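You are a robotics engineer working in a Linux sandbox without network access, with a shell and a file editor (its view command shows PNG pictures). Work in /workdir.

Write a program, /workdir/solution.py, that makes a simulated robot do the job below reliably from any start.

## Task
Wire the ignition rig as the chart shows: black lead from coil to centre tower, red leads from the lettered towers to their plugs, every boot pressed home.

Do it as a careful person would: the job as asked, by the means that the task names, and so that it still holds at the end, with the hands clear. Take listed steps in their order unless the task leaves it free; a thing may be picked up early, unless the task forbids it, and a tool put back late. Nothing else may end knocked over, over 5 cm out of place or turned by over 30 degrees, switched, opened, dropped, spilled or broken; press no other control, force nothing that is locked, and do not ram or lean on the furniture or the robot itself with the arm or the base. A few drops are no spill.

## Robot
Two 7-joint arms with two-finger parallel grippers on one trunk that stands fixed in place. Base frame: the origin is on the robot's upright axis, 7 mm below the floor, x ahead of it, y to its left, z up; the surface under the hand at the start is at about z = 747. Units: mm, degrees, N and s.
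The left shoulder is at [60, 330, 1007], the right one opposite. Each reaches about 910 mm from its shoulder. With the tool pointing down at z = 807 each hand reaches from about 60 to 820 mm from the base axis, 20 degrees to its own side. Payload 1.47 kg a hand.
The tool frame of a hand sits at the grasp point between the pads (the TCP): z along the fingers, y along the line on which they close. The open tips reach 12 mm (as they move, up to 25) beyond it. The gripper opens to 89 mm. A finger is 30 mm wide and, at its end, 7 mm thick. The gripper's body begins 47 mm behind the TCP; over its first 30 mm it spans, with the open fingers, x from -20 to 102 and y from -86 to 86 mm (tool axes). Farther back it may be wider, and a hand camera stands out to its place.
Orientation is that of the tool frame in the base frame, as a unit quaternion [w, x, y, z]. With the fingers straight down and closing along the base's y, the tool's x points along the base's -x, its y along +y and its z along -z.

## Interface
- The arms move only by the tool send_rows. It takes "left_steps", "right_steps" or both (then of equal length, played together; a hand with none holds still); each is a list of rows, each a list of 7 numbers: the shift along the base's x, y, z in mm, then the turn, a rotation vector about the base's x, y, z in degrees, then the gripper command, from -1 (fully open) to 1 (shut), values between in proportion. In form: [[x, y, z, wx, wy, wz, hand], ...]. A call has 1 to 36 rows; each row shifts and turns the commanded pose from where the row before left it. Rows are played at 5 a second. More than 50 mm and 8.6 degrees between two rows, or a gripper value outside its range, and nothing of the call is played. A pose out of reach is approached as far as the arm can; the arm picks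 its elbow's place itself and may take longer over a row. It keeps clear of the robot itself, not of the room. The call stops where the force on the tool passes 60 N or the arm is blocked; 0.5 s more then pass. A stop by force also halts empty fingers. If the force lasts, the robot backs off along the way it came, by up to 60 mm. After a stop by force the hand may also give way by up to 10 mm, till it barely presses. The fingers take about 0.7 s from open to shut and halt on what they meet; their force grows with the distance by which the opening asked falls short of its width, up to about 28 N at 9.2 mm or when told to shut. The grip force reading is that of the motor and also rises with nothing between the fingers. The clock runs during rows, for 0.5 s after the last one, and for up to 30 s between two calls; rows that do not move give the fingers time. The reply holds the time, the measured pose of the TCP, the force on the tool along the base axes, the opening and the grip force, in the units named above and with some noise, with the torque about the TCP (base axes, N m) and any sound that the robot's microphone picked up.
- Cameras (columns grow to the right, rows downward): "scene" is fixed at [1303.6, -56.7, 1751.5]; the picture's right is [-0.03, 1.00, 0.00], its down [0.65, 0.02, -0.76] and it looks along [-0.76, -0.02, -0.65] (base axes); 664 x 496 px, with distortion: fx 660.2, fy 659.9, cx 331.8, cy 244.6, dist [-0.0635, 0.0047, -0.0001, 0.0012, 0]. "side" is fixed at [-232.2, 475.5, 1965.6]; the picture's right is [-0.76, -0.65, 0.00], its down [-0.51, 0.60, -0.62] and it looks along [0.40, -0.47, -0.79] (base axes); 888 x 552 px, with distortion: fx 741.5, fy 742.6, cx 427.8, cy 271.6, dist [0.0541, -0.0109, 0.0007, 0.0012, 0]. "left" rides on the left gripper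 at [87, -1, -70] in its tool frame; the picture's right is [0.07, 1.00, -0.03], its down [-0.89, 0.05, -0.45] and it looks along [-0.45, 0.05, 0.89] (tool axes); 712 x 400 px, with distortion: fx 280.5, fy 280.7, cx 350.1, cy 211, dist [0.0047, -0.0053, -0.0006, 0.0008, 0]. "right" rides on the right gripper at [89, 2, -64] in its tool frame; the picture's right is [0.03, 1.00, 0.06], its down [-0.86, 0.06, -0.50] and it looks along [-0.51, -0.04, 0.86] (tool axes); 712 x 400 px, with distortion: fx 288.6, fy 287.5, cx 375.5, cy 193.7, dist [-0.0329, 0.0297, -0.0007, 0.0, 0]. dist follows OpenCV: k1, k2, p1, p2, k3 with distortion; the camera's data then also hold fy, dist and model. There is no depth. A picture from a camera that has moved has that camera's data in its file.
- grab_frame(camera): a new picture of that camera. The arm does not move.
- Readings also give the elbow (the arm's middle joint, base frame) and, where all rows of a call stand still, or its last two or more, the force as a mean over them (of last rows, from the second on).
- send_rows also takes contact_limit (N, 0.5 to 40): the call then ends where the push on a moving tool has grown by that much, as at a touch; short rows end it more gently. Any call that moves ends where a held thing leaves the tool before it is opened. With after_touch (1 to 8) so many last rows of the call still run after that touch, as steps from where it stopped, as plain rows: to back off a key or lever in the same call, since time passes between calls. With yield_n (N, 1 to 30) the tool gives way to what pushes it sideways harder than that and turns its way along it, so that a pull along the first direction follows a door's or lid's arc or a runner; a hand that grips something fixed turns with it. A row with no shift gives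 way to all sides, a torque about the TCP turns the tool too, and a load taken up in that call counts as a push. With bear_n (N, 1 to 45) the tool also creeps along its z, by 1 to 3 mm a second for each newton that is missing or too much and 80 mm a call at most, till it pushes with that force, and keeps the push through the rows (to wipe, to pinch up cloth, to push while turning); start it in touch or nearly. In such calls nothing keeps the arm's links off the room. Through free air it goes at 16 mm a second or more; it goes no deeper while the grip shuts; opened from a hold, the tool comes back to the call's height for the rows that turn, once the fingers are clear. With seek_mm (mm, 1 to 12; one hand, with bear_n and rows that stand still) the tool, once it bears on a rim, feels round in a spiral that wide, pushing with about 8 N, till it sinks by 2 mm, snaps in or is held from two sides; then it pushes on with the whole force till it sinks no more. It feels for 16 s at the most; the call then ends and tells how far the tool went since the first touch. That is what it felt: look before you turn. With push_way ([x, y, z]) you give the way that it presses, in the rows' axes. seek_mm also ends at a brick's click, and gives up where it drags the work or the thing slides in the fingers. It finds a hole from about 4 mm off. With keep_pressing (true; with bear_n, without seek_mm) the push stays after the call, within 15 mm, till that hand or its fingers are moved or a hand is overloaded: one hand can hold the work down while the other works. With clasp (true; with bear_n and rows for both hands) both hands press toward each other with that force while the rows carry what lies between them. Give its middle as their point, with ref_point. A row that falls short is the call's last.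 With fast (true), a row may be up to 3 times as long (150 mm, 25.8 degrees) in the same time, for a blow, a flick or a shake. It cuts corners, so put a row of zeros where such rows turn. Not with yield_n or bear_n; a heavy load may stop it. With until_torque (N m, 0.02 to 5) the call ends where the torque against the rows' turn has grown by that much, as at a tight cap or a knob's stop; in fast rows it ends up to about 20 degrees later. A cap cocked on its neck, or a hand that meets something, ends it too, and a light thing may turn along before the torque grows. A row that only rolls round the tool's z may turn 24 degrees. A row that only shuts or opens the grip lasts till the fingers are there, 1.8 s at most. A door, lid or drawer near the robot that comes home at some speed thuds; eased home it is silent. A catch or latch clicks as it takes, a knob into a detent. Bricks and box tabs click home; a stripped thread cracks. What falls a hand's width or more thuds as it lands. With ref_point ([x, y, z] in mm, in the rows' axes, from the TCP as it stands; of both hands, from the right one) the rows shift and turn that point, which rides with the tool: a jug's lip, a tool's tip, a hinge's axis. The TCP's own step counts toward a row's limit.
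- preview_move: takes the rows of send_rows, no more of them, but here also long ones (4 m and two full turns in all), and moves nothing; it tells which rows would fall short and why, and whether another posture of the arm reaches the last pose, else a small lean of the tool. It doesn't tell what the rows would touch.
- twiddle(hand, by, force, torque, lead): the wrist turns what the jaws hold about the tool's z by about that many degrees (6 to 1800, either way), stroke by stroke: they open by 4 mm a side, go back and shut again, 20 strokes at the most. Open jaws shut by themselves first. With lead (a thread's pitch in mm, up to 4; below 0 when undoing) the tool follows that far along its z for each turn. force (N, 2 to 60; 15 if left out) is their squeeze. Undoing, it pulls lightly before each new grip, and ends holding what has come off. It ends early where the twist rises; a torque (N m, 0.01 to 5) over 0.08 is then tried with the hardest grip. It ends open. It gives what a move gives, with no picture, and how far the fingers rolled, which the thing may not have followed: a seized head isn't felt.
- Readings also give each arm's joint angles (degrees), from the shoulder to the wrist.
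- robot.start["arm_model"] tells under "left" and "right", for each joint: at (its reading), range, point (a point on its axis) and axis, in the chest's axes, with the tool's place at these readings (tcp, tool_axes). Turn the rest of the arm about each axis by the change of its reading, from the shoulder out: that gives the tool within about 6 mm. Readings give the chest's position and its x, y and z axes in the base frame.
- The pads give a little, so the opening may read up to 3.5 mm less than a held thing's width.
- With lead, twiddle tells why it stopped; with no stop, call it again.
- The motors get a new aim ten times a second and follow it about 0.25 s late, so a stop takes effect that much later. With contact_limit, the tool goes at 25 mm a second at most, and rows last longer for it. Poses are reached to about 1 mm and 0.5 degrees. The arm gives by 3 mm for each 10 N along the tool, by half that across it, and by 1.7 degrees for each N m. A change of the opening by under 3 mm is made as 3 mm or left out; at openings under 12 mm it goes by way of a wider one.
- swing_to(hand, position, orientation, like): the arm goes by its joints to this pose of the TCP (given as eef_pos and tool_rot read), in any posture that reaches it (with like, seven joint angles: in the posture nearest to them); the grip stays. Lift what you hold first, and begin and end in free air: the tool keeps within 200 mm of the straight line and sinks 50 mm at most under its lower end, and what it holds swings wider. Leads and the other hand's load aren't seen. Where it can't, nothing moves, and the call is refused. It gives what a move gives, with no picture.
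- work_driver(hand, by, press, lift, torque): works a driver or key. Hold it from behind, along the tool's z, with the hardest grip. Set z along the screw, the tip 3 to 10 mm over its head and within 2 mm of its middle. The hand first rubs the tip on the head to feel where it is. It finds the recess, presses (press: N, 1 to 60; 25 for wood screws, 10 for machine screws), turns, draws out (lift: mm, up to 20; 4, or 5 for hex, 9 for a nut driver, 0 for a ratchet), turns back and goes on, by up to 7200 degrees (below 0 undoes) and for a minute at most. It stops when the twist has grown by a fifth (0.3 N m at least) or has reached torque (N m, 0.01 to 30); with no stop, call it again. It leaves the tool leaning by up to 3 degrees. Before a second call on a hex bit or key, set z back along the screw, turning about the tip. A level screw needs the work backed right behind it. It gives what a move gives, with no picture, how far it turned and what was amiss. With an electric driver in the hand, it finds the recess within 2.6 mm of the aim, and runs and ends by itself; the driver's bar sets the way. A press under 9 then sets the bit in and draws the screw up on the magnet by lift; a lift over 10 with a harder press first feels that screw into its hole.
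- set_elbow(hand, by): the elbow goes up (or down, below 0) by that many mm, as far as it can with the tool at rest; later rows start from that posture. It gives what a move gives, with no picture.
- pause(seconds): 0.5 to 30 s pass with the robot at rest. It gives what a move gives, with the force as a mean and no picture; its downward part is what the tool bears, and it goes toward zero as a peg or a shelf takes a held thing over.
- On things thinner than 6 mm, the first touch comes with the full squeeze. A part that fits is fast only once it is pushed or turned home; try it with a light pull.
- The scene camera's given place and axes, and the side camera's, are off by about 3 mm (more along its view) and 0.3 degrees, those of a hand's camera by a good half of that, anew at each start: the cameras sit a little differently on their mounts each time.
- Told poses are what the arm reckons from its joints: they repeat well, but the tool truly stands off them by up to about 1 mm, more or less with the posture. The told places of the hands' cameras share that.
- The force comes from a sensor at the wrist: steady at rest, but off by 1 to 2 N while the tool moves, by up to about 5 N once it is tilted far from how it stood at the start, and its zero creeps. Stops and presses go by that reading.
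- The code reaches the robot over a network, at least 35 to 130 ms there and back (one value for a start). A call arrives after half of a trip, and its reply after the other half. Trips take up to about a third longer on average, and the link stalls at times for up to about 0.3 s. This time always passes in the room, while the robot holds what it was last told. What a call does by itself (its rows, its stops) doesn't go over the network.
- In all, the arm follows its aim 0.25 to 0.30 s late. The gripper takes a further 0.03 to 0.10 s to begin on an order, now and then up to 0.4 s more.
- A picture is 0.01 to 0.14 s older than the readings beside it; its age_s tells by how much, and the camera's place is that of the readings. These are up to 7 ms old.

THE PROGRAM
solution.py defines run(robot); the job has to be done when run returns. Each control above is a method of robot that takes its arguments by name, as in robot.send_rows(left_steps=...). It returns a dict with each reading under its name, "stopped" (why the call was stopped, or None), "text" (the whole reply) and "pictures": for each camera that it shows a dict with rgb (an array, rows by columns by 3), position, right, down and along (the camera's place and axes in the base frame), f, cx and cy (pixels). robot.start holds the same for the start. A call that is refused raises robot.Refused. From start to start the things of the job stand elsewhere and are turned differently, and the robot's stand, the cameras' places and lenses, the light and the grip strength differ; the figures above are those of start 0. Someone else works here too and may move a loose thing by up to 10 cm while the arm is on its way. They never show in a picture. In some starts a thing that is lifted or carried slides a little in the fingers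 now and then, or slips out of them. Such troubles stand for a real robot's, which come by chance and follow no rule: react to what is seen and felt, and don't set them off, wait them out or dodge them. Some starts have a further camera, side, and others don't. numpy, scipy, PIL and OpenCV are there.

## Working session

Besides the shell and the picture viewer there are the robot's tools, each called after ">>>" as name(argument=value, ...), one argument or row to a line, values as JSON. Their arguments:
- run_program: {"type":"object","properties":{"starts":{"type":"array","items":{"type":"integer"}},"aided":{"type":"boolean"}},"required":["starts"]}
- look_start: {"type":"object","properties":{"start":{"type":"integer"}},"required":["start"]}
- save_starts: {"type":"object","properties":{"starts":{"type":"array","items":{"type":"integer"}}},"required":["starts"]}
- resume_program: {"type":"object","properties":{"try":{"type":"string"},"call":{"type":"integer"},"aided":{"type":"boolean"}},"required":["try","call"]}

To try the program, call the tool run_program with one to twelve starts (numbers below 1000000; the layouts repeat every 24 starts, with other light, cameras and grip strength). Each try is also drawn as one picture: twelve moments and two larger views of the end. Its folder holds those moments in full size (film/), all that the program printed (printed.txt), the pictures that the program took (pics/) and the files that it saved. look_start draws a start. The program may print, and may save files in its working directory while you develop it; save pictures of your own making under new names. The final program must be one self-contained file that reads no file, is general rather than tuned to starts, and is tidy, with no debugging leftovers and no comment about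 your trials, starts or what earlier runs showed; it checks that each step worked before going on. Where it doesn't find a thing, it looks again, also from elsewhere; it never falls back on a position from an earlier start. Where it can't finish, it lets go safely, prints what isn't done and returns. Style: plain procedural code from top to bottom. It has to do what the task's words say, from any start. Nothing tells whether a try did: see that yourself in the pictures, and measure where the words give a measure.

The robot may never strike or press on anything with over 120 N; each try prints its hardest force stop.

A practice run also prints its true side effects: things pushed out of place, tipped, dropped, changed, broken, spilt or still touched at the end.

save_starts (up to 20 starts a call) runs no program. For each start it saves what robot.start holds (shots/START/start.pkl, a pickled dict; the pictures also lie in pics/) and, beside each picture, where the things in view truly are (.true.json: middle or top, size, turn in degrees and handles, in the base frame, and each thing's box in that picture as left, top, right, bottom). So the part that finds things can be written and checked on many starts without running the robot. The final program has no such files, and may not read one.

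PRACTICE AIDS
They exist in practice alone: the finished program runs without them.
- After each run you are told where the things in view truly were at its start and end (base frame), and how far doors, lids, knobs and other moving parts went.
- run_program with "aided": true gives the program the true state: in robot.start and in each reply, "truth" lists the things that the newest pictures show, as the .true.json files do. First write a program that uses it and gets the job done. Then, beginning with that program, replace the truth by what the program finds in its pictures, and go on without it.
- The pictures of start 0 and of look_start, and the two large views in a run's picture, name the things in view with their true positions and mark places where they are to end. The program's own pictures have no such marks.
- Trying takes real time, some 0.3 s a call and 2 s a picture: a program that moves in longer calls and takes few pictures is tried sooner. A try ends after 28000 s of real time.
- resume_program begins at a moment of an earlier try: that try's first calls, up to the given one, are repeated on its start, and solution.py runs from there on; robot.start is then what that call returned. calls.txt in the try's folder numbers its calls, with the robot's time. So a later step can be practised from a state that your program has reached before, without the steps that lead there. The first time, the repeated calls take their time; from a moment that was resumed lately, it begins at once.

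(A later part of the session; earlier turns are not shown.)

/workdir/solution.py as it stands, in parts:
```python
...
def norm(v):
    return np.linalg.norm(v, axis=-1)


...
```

>>> run_program(
  starts=[16801,16804,16806,16808,16810,16813,16815,16817,16818,16820,16821,16822],
)

```text
start 16801: the program ran to its end; ended at 1005 s after 688 calls; force stops 0; side effects: none; picture: runs/037_start16801/film.png
truly, at the start (base frame, mm): black ignition lead middle [587.0, 102.0, 759.0]; black lead boot middle [659.0, 235.0, 760.0], turned -36.0 degrees; black lead boot middle [497.0, -19.0, 759.0], turned -40.0 degrees; red ignition lead middle [319.0, -32.0, 754.0]; red lead boot middle [401.0, 208.0, 759.0], turned -25.0 degrees; red lead boot middle [308.0, -284.0, 759.0], turned 10.0 degrees; red ignition lead middle [380.0, 24.0, 757.0]; red lead boot middle [406.0, 271.0, 759.0], turned -43.0 degrees; red lead boot middle [356.0, -230.0, 759.0], turned -15.0 degrees; red ignition lead middle [559.0, -155.0, 761.0]; red lead boot middle [518.0, 86.0, 760.0], turned 13.0 degrees; red lead boot middle [464.0, -366.0, 760.0], turned -69.0 degrees; red ignition lead middle [455.0, 0.0, 754.0]; red lead boot middle [498.0, 253.0, 759.0], turned -10.0 degrees; red lead boot middle [407.0, -253.0, 759.0], turned -10.0 degrees
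truly, at the end (base frame, mm): black ignition lead middle [674.0, 62.0, 969.0]; black lead boot middle [676.0, 124.0, 887.0], turned -63.0 degrees; black lead boot middle [647.0, 3.0, 895.0], turned -89.0 degrees; red ignition lead middle [531.0, -117.0, 885.0]; red lead boot middle [665.0, -27.0, 883.0], turned 75.0 degrees; red lead boot middle [544.0, -270.0, 800.0], turned 76.0 degrees; red ignition lead middle [567.0, -74.0, 901.0]; red lead boot middle [676.0, 21.0, 882.0], turned 0.0 degrees; red lead boot middle [556.0, -216.0, 801.0], turned 65.0 degrees; red ignition lead middle [523.0, -38.0, 906.0]; red lead boot middle [628.0, 33.0, 883.0], turned -77.0 degrees; red lead boot middle [582.0, -110.0, 800.0], turned 76.0 degrees; red ignition lead middle [514.0, -80.0, 904.0]; red lead boot middle [617.0, -15.0, 883.0], turned -25.0 degrees; red lead boot middle [569.0, -163.0, 800.0], turned 74.0 degrees
Looking again: the lead has slipped in the left hand.
Looking again: the left arm was stopped: stopped (left hand): the held thing left the tool; the commanded pose is now the measured one.
Looking again: the lead has to be laid aside first.
Every boot is home.

start 16804: the program ran to its end; ended at 967 s after 645 calls; force stops 0; side effects: none; picture: runs/037_start16804/film.png
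truly, at the start (base frame, mm): black ignition lead middle [605.0, 153.0, 755.0]; black lead boot middle [597.0, 297.0, 759.0], turned -11.0 degrees; black lead boot middle [605.0, 7.0, 759.0], turned -15.0 degrees; red ignition lead middle [360.0, -109.0, 753.0]; red lead boot middle [420.0, 141.0, 759.0], turned -17.0 degrees; red lead boot middle [333.0, -363.0, 759.0], turned 4.0 degrees; red ignition lead middle [460.0, 47.0, 754.0]; red lead boot middle [416.0, 295.0, 759.0], turned 11.0 degrees; red lead boot middle [420.0, -199.0, 759.0], turned -28.0 degrees; red ignition lead middle [476.0, -94.0, 756.0]; red lead boot middle [544.0, 153.0, 760.0], turned -33.0 degrees; red lead boot middle [427.0, -347.0, 759.0], turned -10.0 degrees; red ignition lead middle [514.0, 29.0, 754.0]; red lead boot middle [482.0, 284.0, 759.0], turned 5.0 degrees; red lead boot middle [538.0, -228.0, 759.0], turned 5.0 degrees
truly, at the end (base frame, mm): black ignition lead middle [715.0, 81.0, 970.0]; black lead boot middle [713.0, 147.0, 888.0], turned -47.0 degrees; black lead boot middle [700.0, 21.0, 897.0], turned -59.0 degrees; red ignition lead middle [600.0, -41.0, 921.0]; red lead boot middle [677.0, 50.0, 883.0], turned 6.0 degrees; red lead boot middle [646.0, -98.0, 802.0], turned 69.0 degrees; red ignition lead middle [608.0, -69.0, 871.0]; red lead boot middle [725.0, 45.0, 884.0], turned -17.0 degrees; red lead boot middle [635.0, -206.0, 800.0], turned 82.0 degrees; red ignition lead middle [598.0, -97.0, 852.0]; red lead boot middle [719.0, -6.0, 884.0], turned 101.0 degrees; red lead boot middle [628.0, -260.0, 799.0], turned 83.0 degrees; red ignition lead middle [573.0, -70.0, 888.0]; red lead boot middle [671.0, 1.0, 884.0], turned 3.0 degrees;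 red lead boot middle [641.0, -152.0, 799.0], turned 88.0 degrees
Looking again: the lead has to be laid aside first.
Every boot is home.

start 16806: the program ran to its end; ended at 837 s after 577 calls; force stops 0; side effects: none; picture: runs/037_start16806/film.png
truly, at the start (base frame, mm): black ignition lead middle [455.0, 8.0, 743.0]; black lead boot middle [489.0, 155.0, 741.0], turned 171.0 degrees; black lead boot middle [421.0, -138.0, 748.0], turned -14.0 degrees; red ignition lead middle [348.0, 3.0, 737.0]; red lead boot middle [330.0, 257.0, 741.0], turned -2.0 degrees; red lead boot middle [382.0, -249.0, 741.0], turned 4.0 degrees; red ignition lead middle [449.0, 25.0, 737.0]; red lead boot middle [387.0, 272.0, 741.0], turned 12.0 degrees; red lead boot middle [530.0, -217.0, 741.0], turned 24.0 degrees; red ignition lead middle [418.0, -168.0, 737.0]; red lead boot middle [373.0, 84.0, 741.0], turned 10.0 degrees; red lead boot middle [459.0, -420.0, 741.0], turned 10.0 degrees; red ignition lead middle [442.0, -71.0, 737.0]; red lead boot middle [379.0, 176.0, 741.0], turned 14.0 degrees; red lead boot middle [493.0, -321.0, 741.0], turned 9.0 degrees
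truly, at the end (base frame, mm): black ignition lead middle [589.0, 94.0, 947.0]; black lead boot middle [576.0, 157.0, 867.0], turned -86.0 degrees; black lead boot middle [589.0, 32.0, 874.0], turned -51.0 degrees; red ignition lead middle [525.0, -130.0, 880.0]; red lead boot middle [615.0, 9.0, 863.0], turned 99.0 degrees; red lead boot middle [586.0, -259.0, 783.0], turned 89.0 degrees; red ignition lead middle [486.0, -39.0, 884.0]; red lead boot middle [562.0, 54.0, 863.0], turned -21.0 degrees; red lead boot middle [569.0, -95.0, 783.0], turned 97.0 degrees; red ignition lead middle [528.0, -75.0, 866.0]; red lead boot middle [610.0, 60.0, 863.0], turned 2.0 degrees; red lead boot middle [580.0, -204.0, 783.0], turned 95.0 degrees; red ignition lead middle [486.0, -85.0, 880.0]; red lead boot middle [567.0, 5.0, 863.0], turned 1.0 degrees; red lead boot middle [575.0, -150.0, 783.0], turned 98.0 degrees
Looking again: the lead has to be laid aside first.
Every boot is home.

start 16808: the program ran to its end; ended at 944 s after 633 calls; force stops 0; side effects: none; picture: runs/037_start16808/film.png
truly, at the start (base frame, mm): black ignition lead middle [576.0, 51.0, 747.0]; black lead boot middle [551.0, 199.0, 751.0], turned 0.0 degrees; black lead boot middle [600.0, -99.0, 751.0], turned 7.0 degrees; red ignition lead middle [416.0, -162.0, 747.0]; red lead boot middle [380.0, 92.0, 751.0], turned 8.0 degrees; red lead boot middle [447.0, -416.0, 751.0], turned 8.0 degrees; red ignition lead middle [544.0, 73.0, 747.0]; red lead boot middle [503.0, 326.0, 751.0], turned 9.0 degrees; red lead boot middle [581.0, -181.0, 751.0], turned 9.0 degrees; red ignition lead middle [459.0, -1.0, 747.0]; red lead boot middle [409.0, 250.0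, 751.0], turned 13.0 degrees; red lead boot middle [474.0, -256.0, 751.0], turned -3.0 degrees; red ignition lead middle [502.0, -4.0, 747.0]; red lead boot middle [488.0, 252.0, 751.0], turned 0.0 degrees; red lead boot middle [552.0, -253.0, 751.0], turned 21.0 degrees
truly, at the end (base frame, mm): black ignition lead middle [669.0, 99.0, 960.0]; black lead boot middle [654.0, 162.0, 879.0], turned -45.0 degrees; black lead boot middle [664.0, 38.0, 887.0], turned -69.0 degrees; red ignition lead middle [595.0, -121.0, 889.0]; red lead boot middle [689.0, 14.0, 875.0], turned 93.0 degrees; red lead boot middle [651.0, -253.0, 793.0], turned 90.0 degrees; red ignition lead middle [558.0, -30.0, 894.0]; red lead boot middle [637.0, 61.0, 874.0], turned -12.0 degrees; red lead boot middle [638.0, -89.0, 792.0], turned 97.0 degrees; red ignition lead middle [601.0, -67.0, 875.0]; red lead boot middle [686.0, 65.0, 874.0], turned 1.0 degrees; red lead boot middle [646.0, -199.0, 792.0], turned 96.0 degrees; red ignition lead middle [562.0, -75.0, 884.0]; red lead boot middle [641.0, 11.0, 874.0], turned 44.0 degrees; red lead boot middle [642.0, -144.0, 791.0], turned 102.0 degrees
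Every boot is home.

start 16810: the program ran to its end; ended at 965 s after 690 calls; force stops 0; side effects: none; picture: runs/037_start16810/film.png
truly, at the start (base frame, mm): black ignition lead middle [468.0, 172.0, 751.0]; black lead boot middle [414.0, 303.0, 755.0], turned 47.0 degrees; black lead boot middle [477.0, 23.0, 755.0], turned 3.0 degrees; red ignition lead middle [292.0, -163.0, 751.0]; red lead boot middle [283.0, 92.0, 755.0], turned 7.0 degrees; red lead boot middle [305.0, -418.0, 755.0], turned 8.0 degrees; red ignition lead middle [316.0, -8.0, 751.0]; red lead boot middle [279.0, 245.0, 755.0], turned 8.0 degrees; red lead boot middle [348.0, -262.0, 755.0], turned 8.0 degrees; red ignition lead middle [373.0, -90.0, 751.0]; red lead boot middle [312.0, 151.0, 755.0], turned 13.0 degrees; red lead boot middle [393.0, -340.0, 755.0], turned 5.0 degrees; red ignition lead middle [414.0, 17.0, 751.0]; red lead boot middle [345.0, 257.0, 755.0], turned 25.0 degrees; red lead boot middle [403.0, -233.0, 755.0], turned -12.0 degrees; wiring chart middle [829.0, -192.0, 871.0], turned -78.0 degrees
truly, at the end (base frame, mm): black ignition lead middle [563.0, 107.0, 961.0]; black lead boot middle [552.0, 171.0, 881.0], turned -83.0 degrees; black lead boot middle [566.0, 46.0, 889.0], turned -122.0 degrees; red ignition lead middle [505.0, -112.0, 893.0]; red lead boot middle [593.0, 24.0, 877.0], turned 89.0 degrees; red lead boot middle [565.0, -244.0, 797.0], turned 90.0 degrees; red ignition lead middle [509.0, -61.0, 881.0]; red lead boot middle [587.0, 74.0, 877.0], turned 17.0 degrees; red lead boot middle [559.0, -190.0, 796.0], turned 96.0 degrees; red ignition lead middle [477.0, -76.0, 903.0]; red lead boot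 middle [544.0, 19.0, 877.0], turned -2.0 degrees; red lead boot middle [552.0, -136.0, 796.0], turned 103.0 degrees; red ignition lead middle [464.0, -25.0, 899.0]; red lead boot middle [538.0, 69.0, 877.0], turned -11.0 degrees; red lead boot middle [546.0, -81.0, 796.0], turned 98.0 degrees
Looking again: the fingers caught no single lead.
Laying the lead down: the left arm was stopped: it found no way.
Every boot is home.

start 16813: the program ran to its end; ended at 1059 s after 715 calls; force stops 0; side effects: none; picture: runs/037_start16813/film.png
truly, at the start (base frame, mm): black ignition lead middle [494.0, 128.0, 751.0]; black lead boot middle [502.0, 280.0, 755.0], turned -7.0 degrees; black lead boot middle [471.0, -20.0, 755.0], turned -15.0 degrees; red ignition lead middle [319.0, -104.0, 750.0]; red lead boot middle [326.0, 152.0, 755.0], turned 6.0 degrees; red lead boot middle [300.0, -359.0, 755.0], turned -3.0 degrees; red ignition lead middle [363.0, 57.0, 754.0]; red lead boot middle [405.0, 291.0, 756.0], turned -148.0 degrees; red lead boot middle [211.0, -139.0, 745.0], turned -54.0 degrees; red ignition lead middle [369.0, -53.0, 750.0]; red lead boot middle [401.0, 203.0, 755.0], turned -8.0 degrees; red lead boot middle [335.0, -308.0, 755.0], turned -8.0 degrees; red ignition lead middle [473.0, -42.0, 753.0]; red lead boot middle [567.0, 192.0, 763.0], turned 148.0 degrees; red lead boot middle [461.0, -293.0, 755.0], turned 8.0 degrees; wiring chart middle [749.0, -341.0, 888.0], turned -109.0 degrees
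truly, at the end (base frame, mm): black ignition lead middle [601.0, 79.0, 966.0]; black lead boot middle [599.0, 144.0, 883.0], turned -45.0 degrees; black lead boot middle [584.0, 20.0, 892.0], turned -84.0 degrees; red ignition lead middle [487.0, -121.0, 891.0]; red lead boot middle [605.0, -8.0, 879.0], turned 76.0 degrees; red lead boot middle [511.0, -262.0, 796.0], turned 80.0 degrees; red ignition lead middle [504.0, -24.0, 835.0]; red lead boot middle [562.0, 48.0, 879.0], turned 141.0 degrees; red lead boot middle [531.0, -99.0, 796.0], turned 83.0 degrees; red ignition lead middle [503.0, -72.0, 880.0]; red lead boot middle [611.0, 42.0, 879.0], turned -9.0 degrees; red lead boot middle [518.0, -208.0, 796.0], turned 83.0 degrees; red ignition lead middle [488.0, -81.0, 901.0]; red lead boot middle [556.0, -1.0, 879.0], turned -18.0 degrees; red lead boot middle [525.0, -154.0, 796.0], turned 83.0 degrees
Looking again: there is no room to look at the boot.
Looking again: there is no room to look at the boot.
Looking again: the lead has to be laid aside first.
Looking again: the lead has to be laid aside first.
Looking again: no lead for it is in sight and in reach.
Every boot is home.

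start 16815: the program ran to its end; ended at 795 s after 530 calls; force stops 0; side effects: none; picture: runs/037_start16815/film.png
truly, at the start (base frame, mm): black ignition lead middle [431.0, 83.0, 749.0]; black lead boot middle [411.0, 232.0, 750.0], turned 10.0 degrees; black lead boot middle [442.0, -68.0, 751.0], turned -177.0 degrees; red ignition lead middle [262.0, -55.0, 745.0]; red lead boot middle [266.0, 202.0, 750.0], turned 1.0 degrees; red lead boot middle [225.0, -305.0, 750.0], turned -33.0 degrees; red ignition lead middle [298.0, 50.0, 745.0]; red lead boot middle [305.0, 307.0, 750.0], turned -2.0 degrees; red lead boot middle [288.0, -207.0, 750.0], turned -1.0 degrees; red ignition lead middle [334.0, -15.0, 745.0]; red lead boot middle [328.0, 242.0, 750.0], turned 1.0 degrees; red lead boot middle [336.0, -272.0, 750.0], turned 1.0 degrees; red ignition lead middle [425.0, 127.0, 745.0]; red lead boot middle [465.0, 381.0, 750.0], turned -9.0 degrees; red lead boot middle [382.0, -127.0, 750.0], turned -9.0 degrees
truly, at the end (base frame, mm): black ignition lead middle [559.0, 159.0, 960.0]; black lead boot middle [547.0, 223.0, 878.0], turned 3.0 degrees; black lead boot middle [547.0, 98.0, 886.0], turned -151.0 degrees; red ignition lead middle [465.0, -64.0, 893.0]; red lead boot middle [569.0, 72.0, 874.0], turned 113.0 degrees; red lead boot middle [507.0, -191.0, 791.0], turned 86.0 degrees; red ignition lead middle [440.0, -10.0, 899.0]; red lead boot middle [521.0, 74.0, 874.0], turned 37.0 degrees; red lead boot middle [508.0, -81.0, 791.0], turned 89.0 degrees; red ignition lead middle [474.0, -1.0, 866.0]; red lead boot middle [571.0, 123.0, 874.0], turned -2.0 degrees; red lead boot middle [507.0, -136.0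, 791.0], turned 90.0 degrees; red ignition lead middle [435.0, 40.0, 895.0]; red lead boot middle [522.0, 123.0, 874.0], turned -9.0 degrees; red lead boot middle [508.0, -26.0, 791.0], turned 89.0 degrees
Every boot is home.

start 16817: the program ran to its end; ended at 798 s after 563 calls; force stops 0; side effects: none; picture: runs/037_start16817/film.png
truly, at the start (base frame, mm): black ignition lead middle [438.0, -1.0, 750.0]; black lead boot middle [405.0, 147.0, 752.0], turned 5.0 degrees; black lead boot middle [449.0, -153.0, 751.0], turned 1.0 degrees; red ignition lead middle [307.0, -11.0, 749.0]; red lead boot middle [299.0, 243.0, 751.0], turned 6.0 degrees; red lead boot middle [253.0, -259.0, 751.0], turned -21.0 degrees; red ignition lead middle [331.0, -8.0, 746.0]; red lead boot middle [343.0, 247.0, 751.0], turned -13.0 degrees; red lead boot middle [331.0, -265.0, 751.0], turned -2.0 degrees; red ignition lead middle [362.0, -94.0, 746.0]; red lead boot middle [355.0, 163.0, 751.0], turned 1.0 degrees; red lead boot middle [363.0, -351.0, 751.0], turned 1.0 degrees; red ignition lead middle [432.0, -23.0, 746.0]; red lead boot middle [412.0, 233.0, 751.0], turned 9.0 degrees; red lead boot middle [452.0, -279.0, 751.0], turned 9.0 degrees; wiring chart middle [782.0, -206.0, 869.0], turned -76.0 degrees
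truly, at the end (base frame, mm): black ignition lead middle [556.0, 105.0, 962.0]; black lead boot middle [546.0, 169.0, 879.0], turned -45.0 degrees; black lead boot middle [547.0, 44.0, 888.0], turned -93.0 degrees; red ignition lead middle [467.0, -109.0, 888.0]; red lead boot middle [571.0, 19.0, 875.0], turned 83.0 degrees; red lead boot middle [511.0, -246.0, 792.0], turned 87.0 degrees; red ignition lead middle [475.0, -56.0, 880.0]; red lead boot middle [571.0, 69.0, 875.0], turned -5.0 degrees; red lead boot middle [511.0, -191.0, 792.0], turned 90.0 degrees; red ignition lead middle [432.0, -59.0, 891.0]; red lead boot middle [522.0, 19.0, 875.0], turned 60.0 degrees; red lead boot middle [510.0, -136.0, 791.0], turned -92.0 degrees; red ignition lead middle [437.0, -16.0, 895.0]; red lead boot middle [522.0, 68.0, 875.0], turned -5.0 degrees; red lead boot middle [510.0, -81.0, 792.0], turned 91.0 degrees
Every boot is home.

start 16818: the program ran to its end; ended at 915 s after 631 calls; force stops 0; side effects: none; picture: runs/037_start16818/film.png
truly, at the start (base frame, mm): black ignition lead middle [605.0, 34.0, 745.0]; black lead boot middle [586.0, 182.0, 748.0], turned -121.0 degrees; black lead boot middle [611.0, -114.0, 747.0], turned -1.0 degrees; red ignition lead middle [442.0, -41.0, 742.0]; red lead boot middle [459.0, 210.0, 746.0], turned 3.0 degrees; red lead boot middle [357.0, -275.0, 746.0], turned -30.0 degrees; red ignition lead middle [562.0, 13.0, 748.0]; red lead boot middle [519.0, 263.0, 747.0], turned -160.0 degrees; red lead boot middle [630.0, -232.0, 754.0], turned -155.0 degrees; red ignition lead middle [552.0, -173.0, 743.0]; red lead boot middle [505.0, 77.0, 746.0], turned -168.0 degrees; red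 lead boot middle [595.0, -424.0, 746.0], turned 5.0 degrees; red ignition lead middle [566.0, -18.0, 745.0]; red lead boot middle [601.0, 233.0, 746.0], turned -6.0 degrees; red lead boot middle [501.0, -263.0, 746.0], turned 164.0 degrees
truly, at the end (base frame, mm): black ignition lead middle [709.0, 100.0, 951.0]; black lead boot middle [708.0, 164.0, 871.0], turned -93.0 degrees; black lead boot middle [698.0, 39.0, 878.0], turned -49.0 degrees; red ignition lead middle [606.0, -107.0, 882.0]; red lead boot middle [719.0, 12.0, 868.0], turned 80.0 degrees; red lead boot middle [642.0, -246.0, 788.0], turned 82.0 degrees; red ignition lead middle [575.0, -15.0, 882.0]; red lead boot middle [675.0, 66.0, 867.0], turned 176.0 degrees; red lead boot middle [655.0, -83.0, 790.0], turned -102.0 degrees; red ignition lead middle [616.0, -55.0, 855.0]; red lead boot middle [724.0, 63.0, 867.0], turned -12.0 degrees; red lead boot middle [647.0, -191.0, 788.0], turned 87.0 degrees; red ignition lead middle [573.0, -53.0, 865.0]; red lead boot middle [670.0, 18.0, 867.0], turned 7.0 degrees; red lead boot middle [651.0, -137.0, 788.0], turned 90.0 degrees
Looking again: the lead has to be laid aside first.
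Every boot is home.

start 16820: the program ran to its end; ended at 1062 s after 750 calls; force stops 0; side effects: none; picture: runs/037_start16820/film.png
truly, at the start (base frame, mm): black ignition lead middle [600.0, -44.0, 747.0]; black lead boot middle [602.0, 103.0, 751.0], turned 6.0 degrees; black lead boot middle [602.0, -189.0, 751.0], turned 17.0 degrees; red ignition lead middle [518.0, -185.0, 748.0]; red lead boot middle [421.0, 51.0, 752.0], turned 13.0 degrees; red lead boot middle [567.0, -434.0, 751.0], turned 3.0 degrees; red ignition lead middle [453.0, -26.0, 746.0]; red lead boot middle [396.0, 225.0, 751.0], turned 12.0 degrees; red lead boot middle [505.0, -278.0, 751.0], turned 12.0 degrees; red ignition lead middle [488.0, -116.0, 750.0]; red lead boot middle [463.0, 137.0, 751.0], turned 11.0 degrees; red lead boot middle [488.0, -364.0, 751.0], turned 37.0 degrees; red ignition lead middle [540.0, -19.0, 746.0]; red lead boot middle [525.0, 236.0, 751.0], turned -3.0 degrees; red lead boot middle [620.0, -258.0, 751.0], turned 33.0 degrees
truly, at the end (base frame, mm): black ignition lead middle [697.0, 114.0, 961.0]; black lead boot middle [673.0, 172.0, 879.0], turned -40.0 degrees; black lead boot middle [697.0, 49.0, 887.0], turned -119.0 degrees; red ignition lead middle [643.0, -67.0, 880.0]; red lead boot middle [715.0, 78.0, 875.0], turned 0.0 degrees; red lead boot middle [704.0, -188.0, 791.0], turned 103.0 degrees; red ignition lead middle [644.0, -116.0, 889.0]; red lead boot middle [724.0, 28.0, 875.0], turned 99.0 degrees; red lead boot middle [715.0, -242.0, 792.0], turned 97.0 degrees; red ignition lead middle [623.0, -60.0, 918.0]; red lead boot middle [677.0, 20.0, 875.0], turned 22.0 degrees; red lead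 boot middle [694.0, -135.0, 791.0], turned 110.0 degrees; red ignition lead middle [599.0, -31.0, 895.0]; red lead boot middle [668.0, 69.0, 875.0], turned -7.0 degrees; red lead boot middle [684.0, -81.0, 791.0], turned 103.0 degrees
Looking again: the grip is too shallow to press with.
Looking again: the lead has to be laid aside first.
Looking again: the lead has to be laid aside first.
Looking again: the lead has to be laid aside first.
Every boot is home.

start 16821: the program ran to its end; ended at 755 s after 518 calls; force stops 0; side effects: none; picture: runs/037_start16821/film.png
truly, at the start (base frame, mm): black ignition lead middle [483.0, 103.0, 743.0]; black lead boot middle [493.0, 243.0, 746.0], turned 2.0 degrees; black lead boot middle [476.0, -42.0, 746.0], turned 0.0 degrees; red ignition lead middle [248.0, -98.0, 742.0]; red lead boot middle [267.0, 156.0, 746.0], turned -5.0 degrees; red lead boot middle [224.0, -352.0, 746.0], turned -5.0 degrees; red ignition lead middle [380.0, 85.0, 742.0]; red lead boot middle [350.0, 335.0, 746.0], turned 17.0 degrees; red lead boot middle [362.0, -167.0, 746.0], turned -7.0 degrees; red ignition lead middle [468.0, 35.0, 753.0]; red lead boot middle [470.0, 286.0, 746.0], turned -11.0 degrees; red lead boot middle [527.0, -203.0, 798.0], turned 51.0 degrees; red ignition lead middle [398.0, -84.0, 742.0]; red lead boot middle [403.0, 170.0, 746.0], turned -1.0 degrees; red lead boot middle [389.0, -339.0, 746.0], turned 0.0 degrees; wiring chart middle [784.0, -244.0, 870.0], turned -82.0 degrees
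truly, at the end (base frame, mm): black ignition lead middle [565.0, 72.0, 948.0]; black lead boot middle [566.0, 140.0, 871.0], turned -55.0 degrees; black lead boot middle [556.0, 14.0, 878.0], turned -137.0 degrees; red ignition lead middle [463.0, -129.0, 885.0]; red lead boot middle [577.0, -12.0, 867.0], turned 79.0 degrees; red lead boot middle [501.0, -270.0, 789.0], turned 74.0 degrees; red ignition lead middle [436.0, -85.0, 887.0]; red lead boot middle [529.0, -8.0, 867.0], turned -1.0 degrees; red lead boot middle [510.0, -162.0, 788.0], turned 85.0 degrees; red ignition lead middle [442.0, -37.0, 890.0]; red lead boot middle [533.0, 42.0, 867.0], turned -33.0 degrees; red lead boot middle [514.0, -107.0, 788.0], turned 85.0 degrees; red ignition lead middle [475.0, -81.0, 860.0]; red lead boot middle [581.0, 38.0, 867.0], turned 2.0 degrees; red lead boot middle [505.0, -216.0, 788.0], turned 87.0 degrees
Every boot is home.

start 16822: the program ran to its end; ended at 889 s after 594 calls; force stops 0; side effects: none; picture: runs/037_start16822/film.png
truly, at the start (base frame, mm): black ignition lead middle [494.0, 135.0, 737.0]; black lead boot middle [484.0, 286.0, 741.0], turned 7.0 degrees; black lead boot middle [495.0, -16.0, 741.0], turned 5.0 degrees; red ignition lead middle [285.0, 63.0, 736.0]; red lead boot middle [302.0, 316.0, 741.0], turned -11.0 degrees; red lead boot middle [336.0, -185.0, 741.0], turned 22.0 degrees; red ignition lead middle [393.0, 151.0, 739.0]; red lead boot middle [457.0, 400.0, 741.0], turned 166.0 degrees; red lead boot middle [312.0, -93.0, 748.0], turned -23.0 degrees; red ignition lead middle [385.0, -70.0, 736.0]; red lead boot middle [337.0, 181.0, 741.0], turned 17.0 degrees; red lead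 boot middle [379.0, -324.0, 741.0], turned -8.0 degrees; red ignition lead middle [440.0, 52.0, 739.0]; red lead boot middle [341.0, 285.0, 742.0], turned 25.0 degrees; red lead boot middle [489.0, -199.0, 741.0], turned 8.0 degrees; wiring chart middle [803.0, -165.0, 856.0], turned -100.0 degrees
truly, at the end (base frame, mm): black ignition lead middle [602.0, 198.0, 952.0]; black lead boot middle [589.0, 262.0, 869.0], turned -41.0 degrees; black lead boot middle [593.0, 136.0, 878.0], turned -95.0 degrees; red ignition lead middle [525.0, 33.0, 870.0]; red lead boot middle [616.0, 163.0, 865.0], turned -5.0 degrees; red lead boot middle [561.0, -98.0, 782.0], turned 89.0 degrees; red ignition lead middle [478.0, 28.0, 855.0]; red lead boot middle [568.0, 112.0, 865.0], turned -27.0 degrees; red lead boot middle [559.0, -44.0, 782.0], turned 92.0 degrees; red ignition lead middle [506.0, -10.0, 865.0]; red lead boot middle [616.0, 112.0, 865.0], turned 96.0 degrees; red lead boot middle [562.0, -152.0, 782.0], turned 89.0 degrees; red ignition lead middle [487.0, 70.0, 891.0]; red lead boot middle [567.0, 161.0, 865.0], turned -21.0 degrees; red lead boot middle [558.0, 11.0, 782.0], turned 91.0 degrees
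Looking again: the lead has to be laid aside first.
Every boot is home.
```

```bash
cd /workdir/dev; cat > t54.py <<'E'
import numpy as np
D={16801:[676,124,887,647,3,895, 665,-27,883,544,-270,800, 676,21,882,556,-216,801, 628,33,883,582,-110,800, 617,-15,883,569,-163,800],
16804:[713,147,888,700,21,897, 677,50,883,646,-98,802, 725,45,884,635,-206,800, 719,-6,884,628,-260,799, 671,1,884,641,-152,799],
16806:[576,157,867,589,32,874, 615,9,863,586,-259,783, 562,54,863,569,-95,783, 610,60,863,580,-204,783, 567,5,863,575,-150,783],
16808:[654,162,879,664,38,887, 689,14,875,651,-253,793, 637,61,874,638,-89,792, 686,65,874,646,-199,792, 641,11,874,642,-144,791],
16810:[552,171,881,566,46,889, 593,24,877,565,-244,797, 587,74,877,559,-190,796, 544,19,877,552,-136,796, 538,69,877,546,-81,796],
16813:[599,144,883,584,20,892, 605,-8,879,511,-262,796, 562,48,879,531,-99,796, 611,42,879,518,-208,796, 556,-1,879,525,-154,796],
16815:[547,223,878,547,98,886, 569,72,874,507,-191,791, 521,74,874,508,-81,791, 571,123,874,507,-136,791, 522,123,874,508,-26,791],
16817:[546,169,879,547,44,888, 571,19,875,511,-246,792, 571,69,875,511,-191,792, 522,19,875,510,-136,791, 522,68,875,510,-81,792],
16818:[708,164,871,698,39,878, 719,12,868,642,-246,788, 675,66,867,655,-83,790, 724,63,867,647,-191,788, 670,18,867,651,-137,788],
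16820:[673,172,879,697,49,887, 715,78,875,704,-188,791, 724,28,875,715,-242,792, 677,20,875,694,-135,791, 668,69,875,684,-81,791],
16821:[566,140,871,556,14,878, 577,-12,867,501,-270,789, 529,-8,867,510,-162,788, 533,42,867,514,-107,788, 581,38,867,505,-216,788],
16822:[589,262,869,593,136,878, 616,163,865,561,-98,782, 568,112,865,559,-44,782, 616,112,865,562,-152,782, 567,161,865,558,11,782]}
for s,d in D.items():
    p=np.reshape(d,(-1,3)).astype(float); p-=p[1].copy(); v=p[0]*(1,1,0); v/=np.linalg.norm(v); q=p@np.array([np.cross(v,(0,0,1)),v,(0,0,1)]).T
    pairs=sorted(('DACB'[2*int(t[0]>0)+int(t[1]>0)]+str(round((-125-g[1])/55)+1),round(t[2]),round(g[0])) for t,g in zip(q[2::2],q[3::2]))
    print(s,round(q[0,2]),pairs)
E
python t54.py; cmp /tmp/final_037.py ../solution.py && echo same; ls ../runs/037_start16810; cat ../runs/037_start16810/printed.txt
```

```text
16801 -8 [('A1', -12, -37), ('B3', -13, -37), ('C4', -12, -37), ('D2', -12, -37)]
16804 -9 [('A1', -14, -42), ('B3', -13, -41), ('C4', -13, -43), ('D2', -13, -41)]
16806 -7 [('A1', -11, -33), ('B3', -11, -33), ('C4', -11, -33), ('D2', -11, -33)]
16808 -8 [('A1', -13, -36), ('B3', -13, -37), ('C4', -12, -36), ('D2', -13, -37)]
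16810 -8 [('A1', -12, -34), ('B3', -12, -33), ('C4', -12, -33), ('D2', -12, -34)]
16813 -9 [('A1', -13, -38), ('B3', -13, -38), ('C4', -13, -39), ('D2', -13, -38)]
16815 -8 [('A1', -12, -39), ('B3', -12, -40), ('C4', -12, -40), ('D2', -12, -39)]
16817 -9 [('A1', -13, -38), ('B3', -13, -38), ('C4', -13, -38), ('D2', -13, -38)]
16818 -7 [('A1', -11, -33), ('B3', -11, -32), ('C4', -10, -33), ('D2', -11, -33)]
16820 -8 [('A1', -12, -38), ('B3', -12, -39), ('C4', -12, -38), ('D2', -12, -38)]
16821 -7 [('A1', -11, -32), ('B3', -11, -33), ('C4', -11, -32), ('D2', -11, -32)]
16822 -9 [('A1', -13, -39), ('B3', -13, -39), ('C4', -13, -40), ('D2', -13, -40)]
same
calls.txt
film
film.png
pics
printed.txt
solution.py
Looking again: the fingers caught no single lead.
Laying the lead down: the left arm was stopped: it found no way.
Every boot is home.
```

View /workdir/runs/037_start16810/film.png

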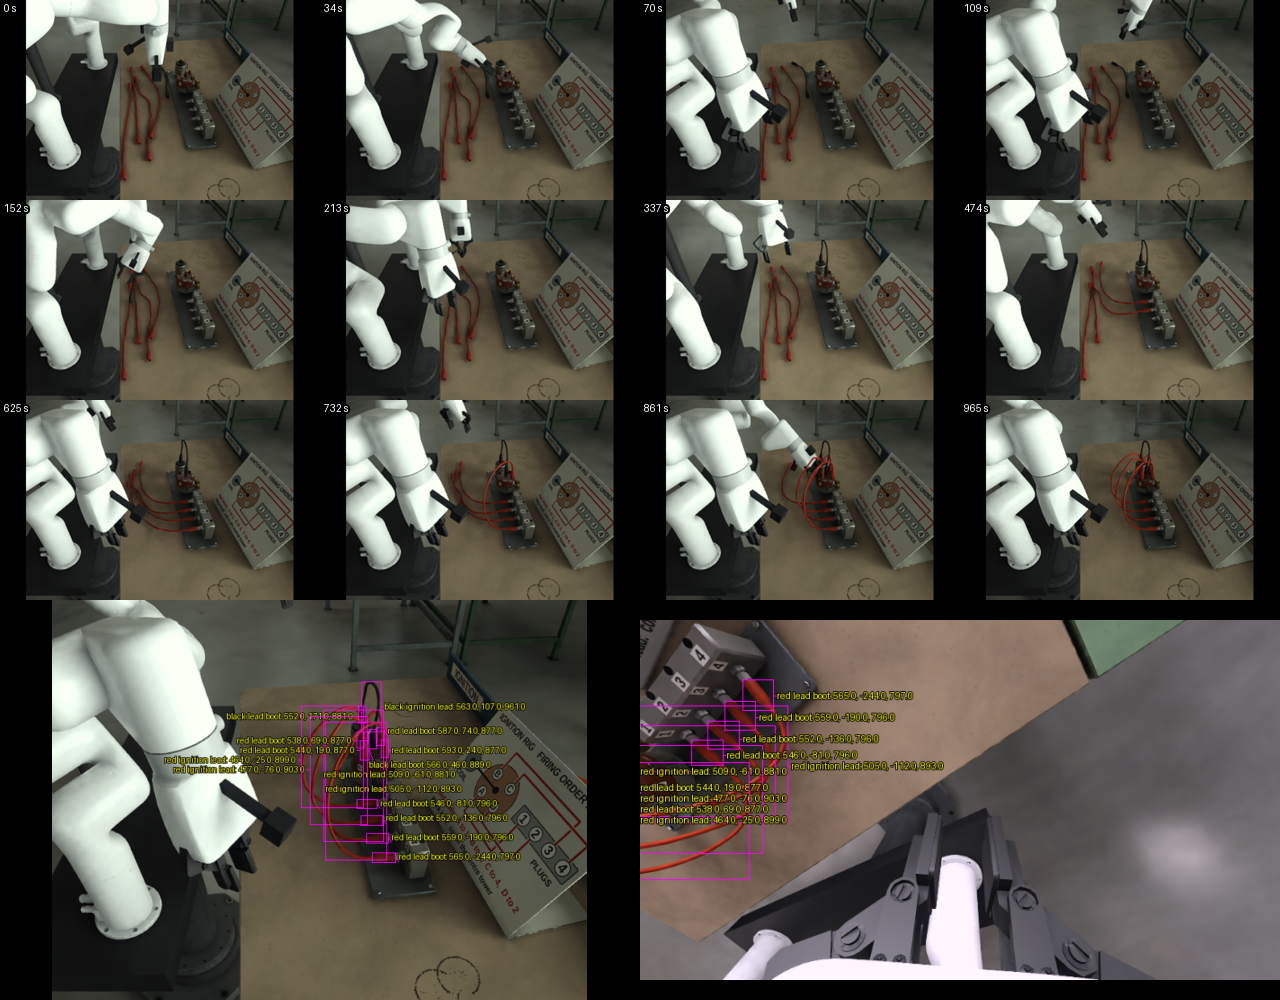

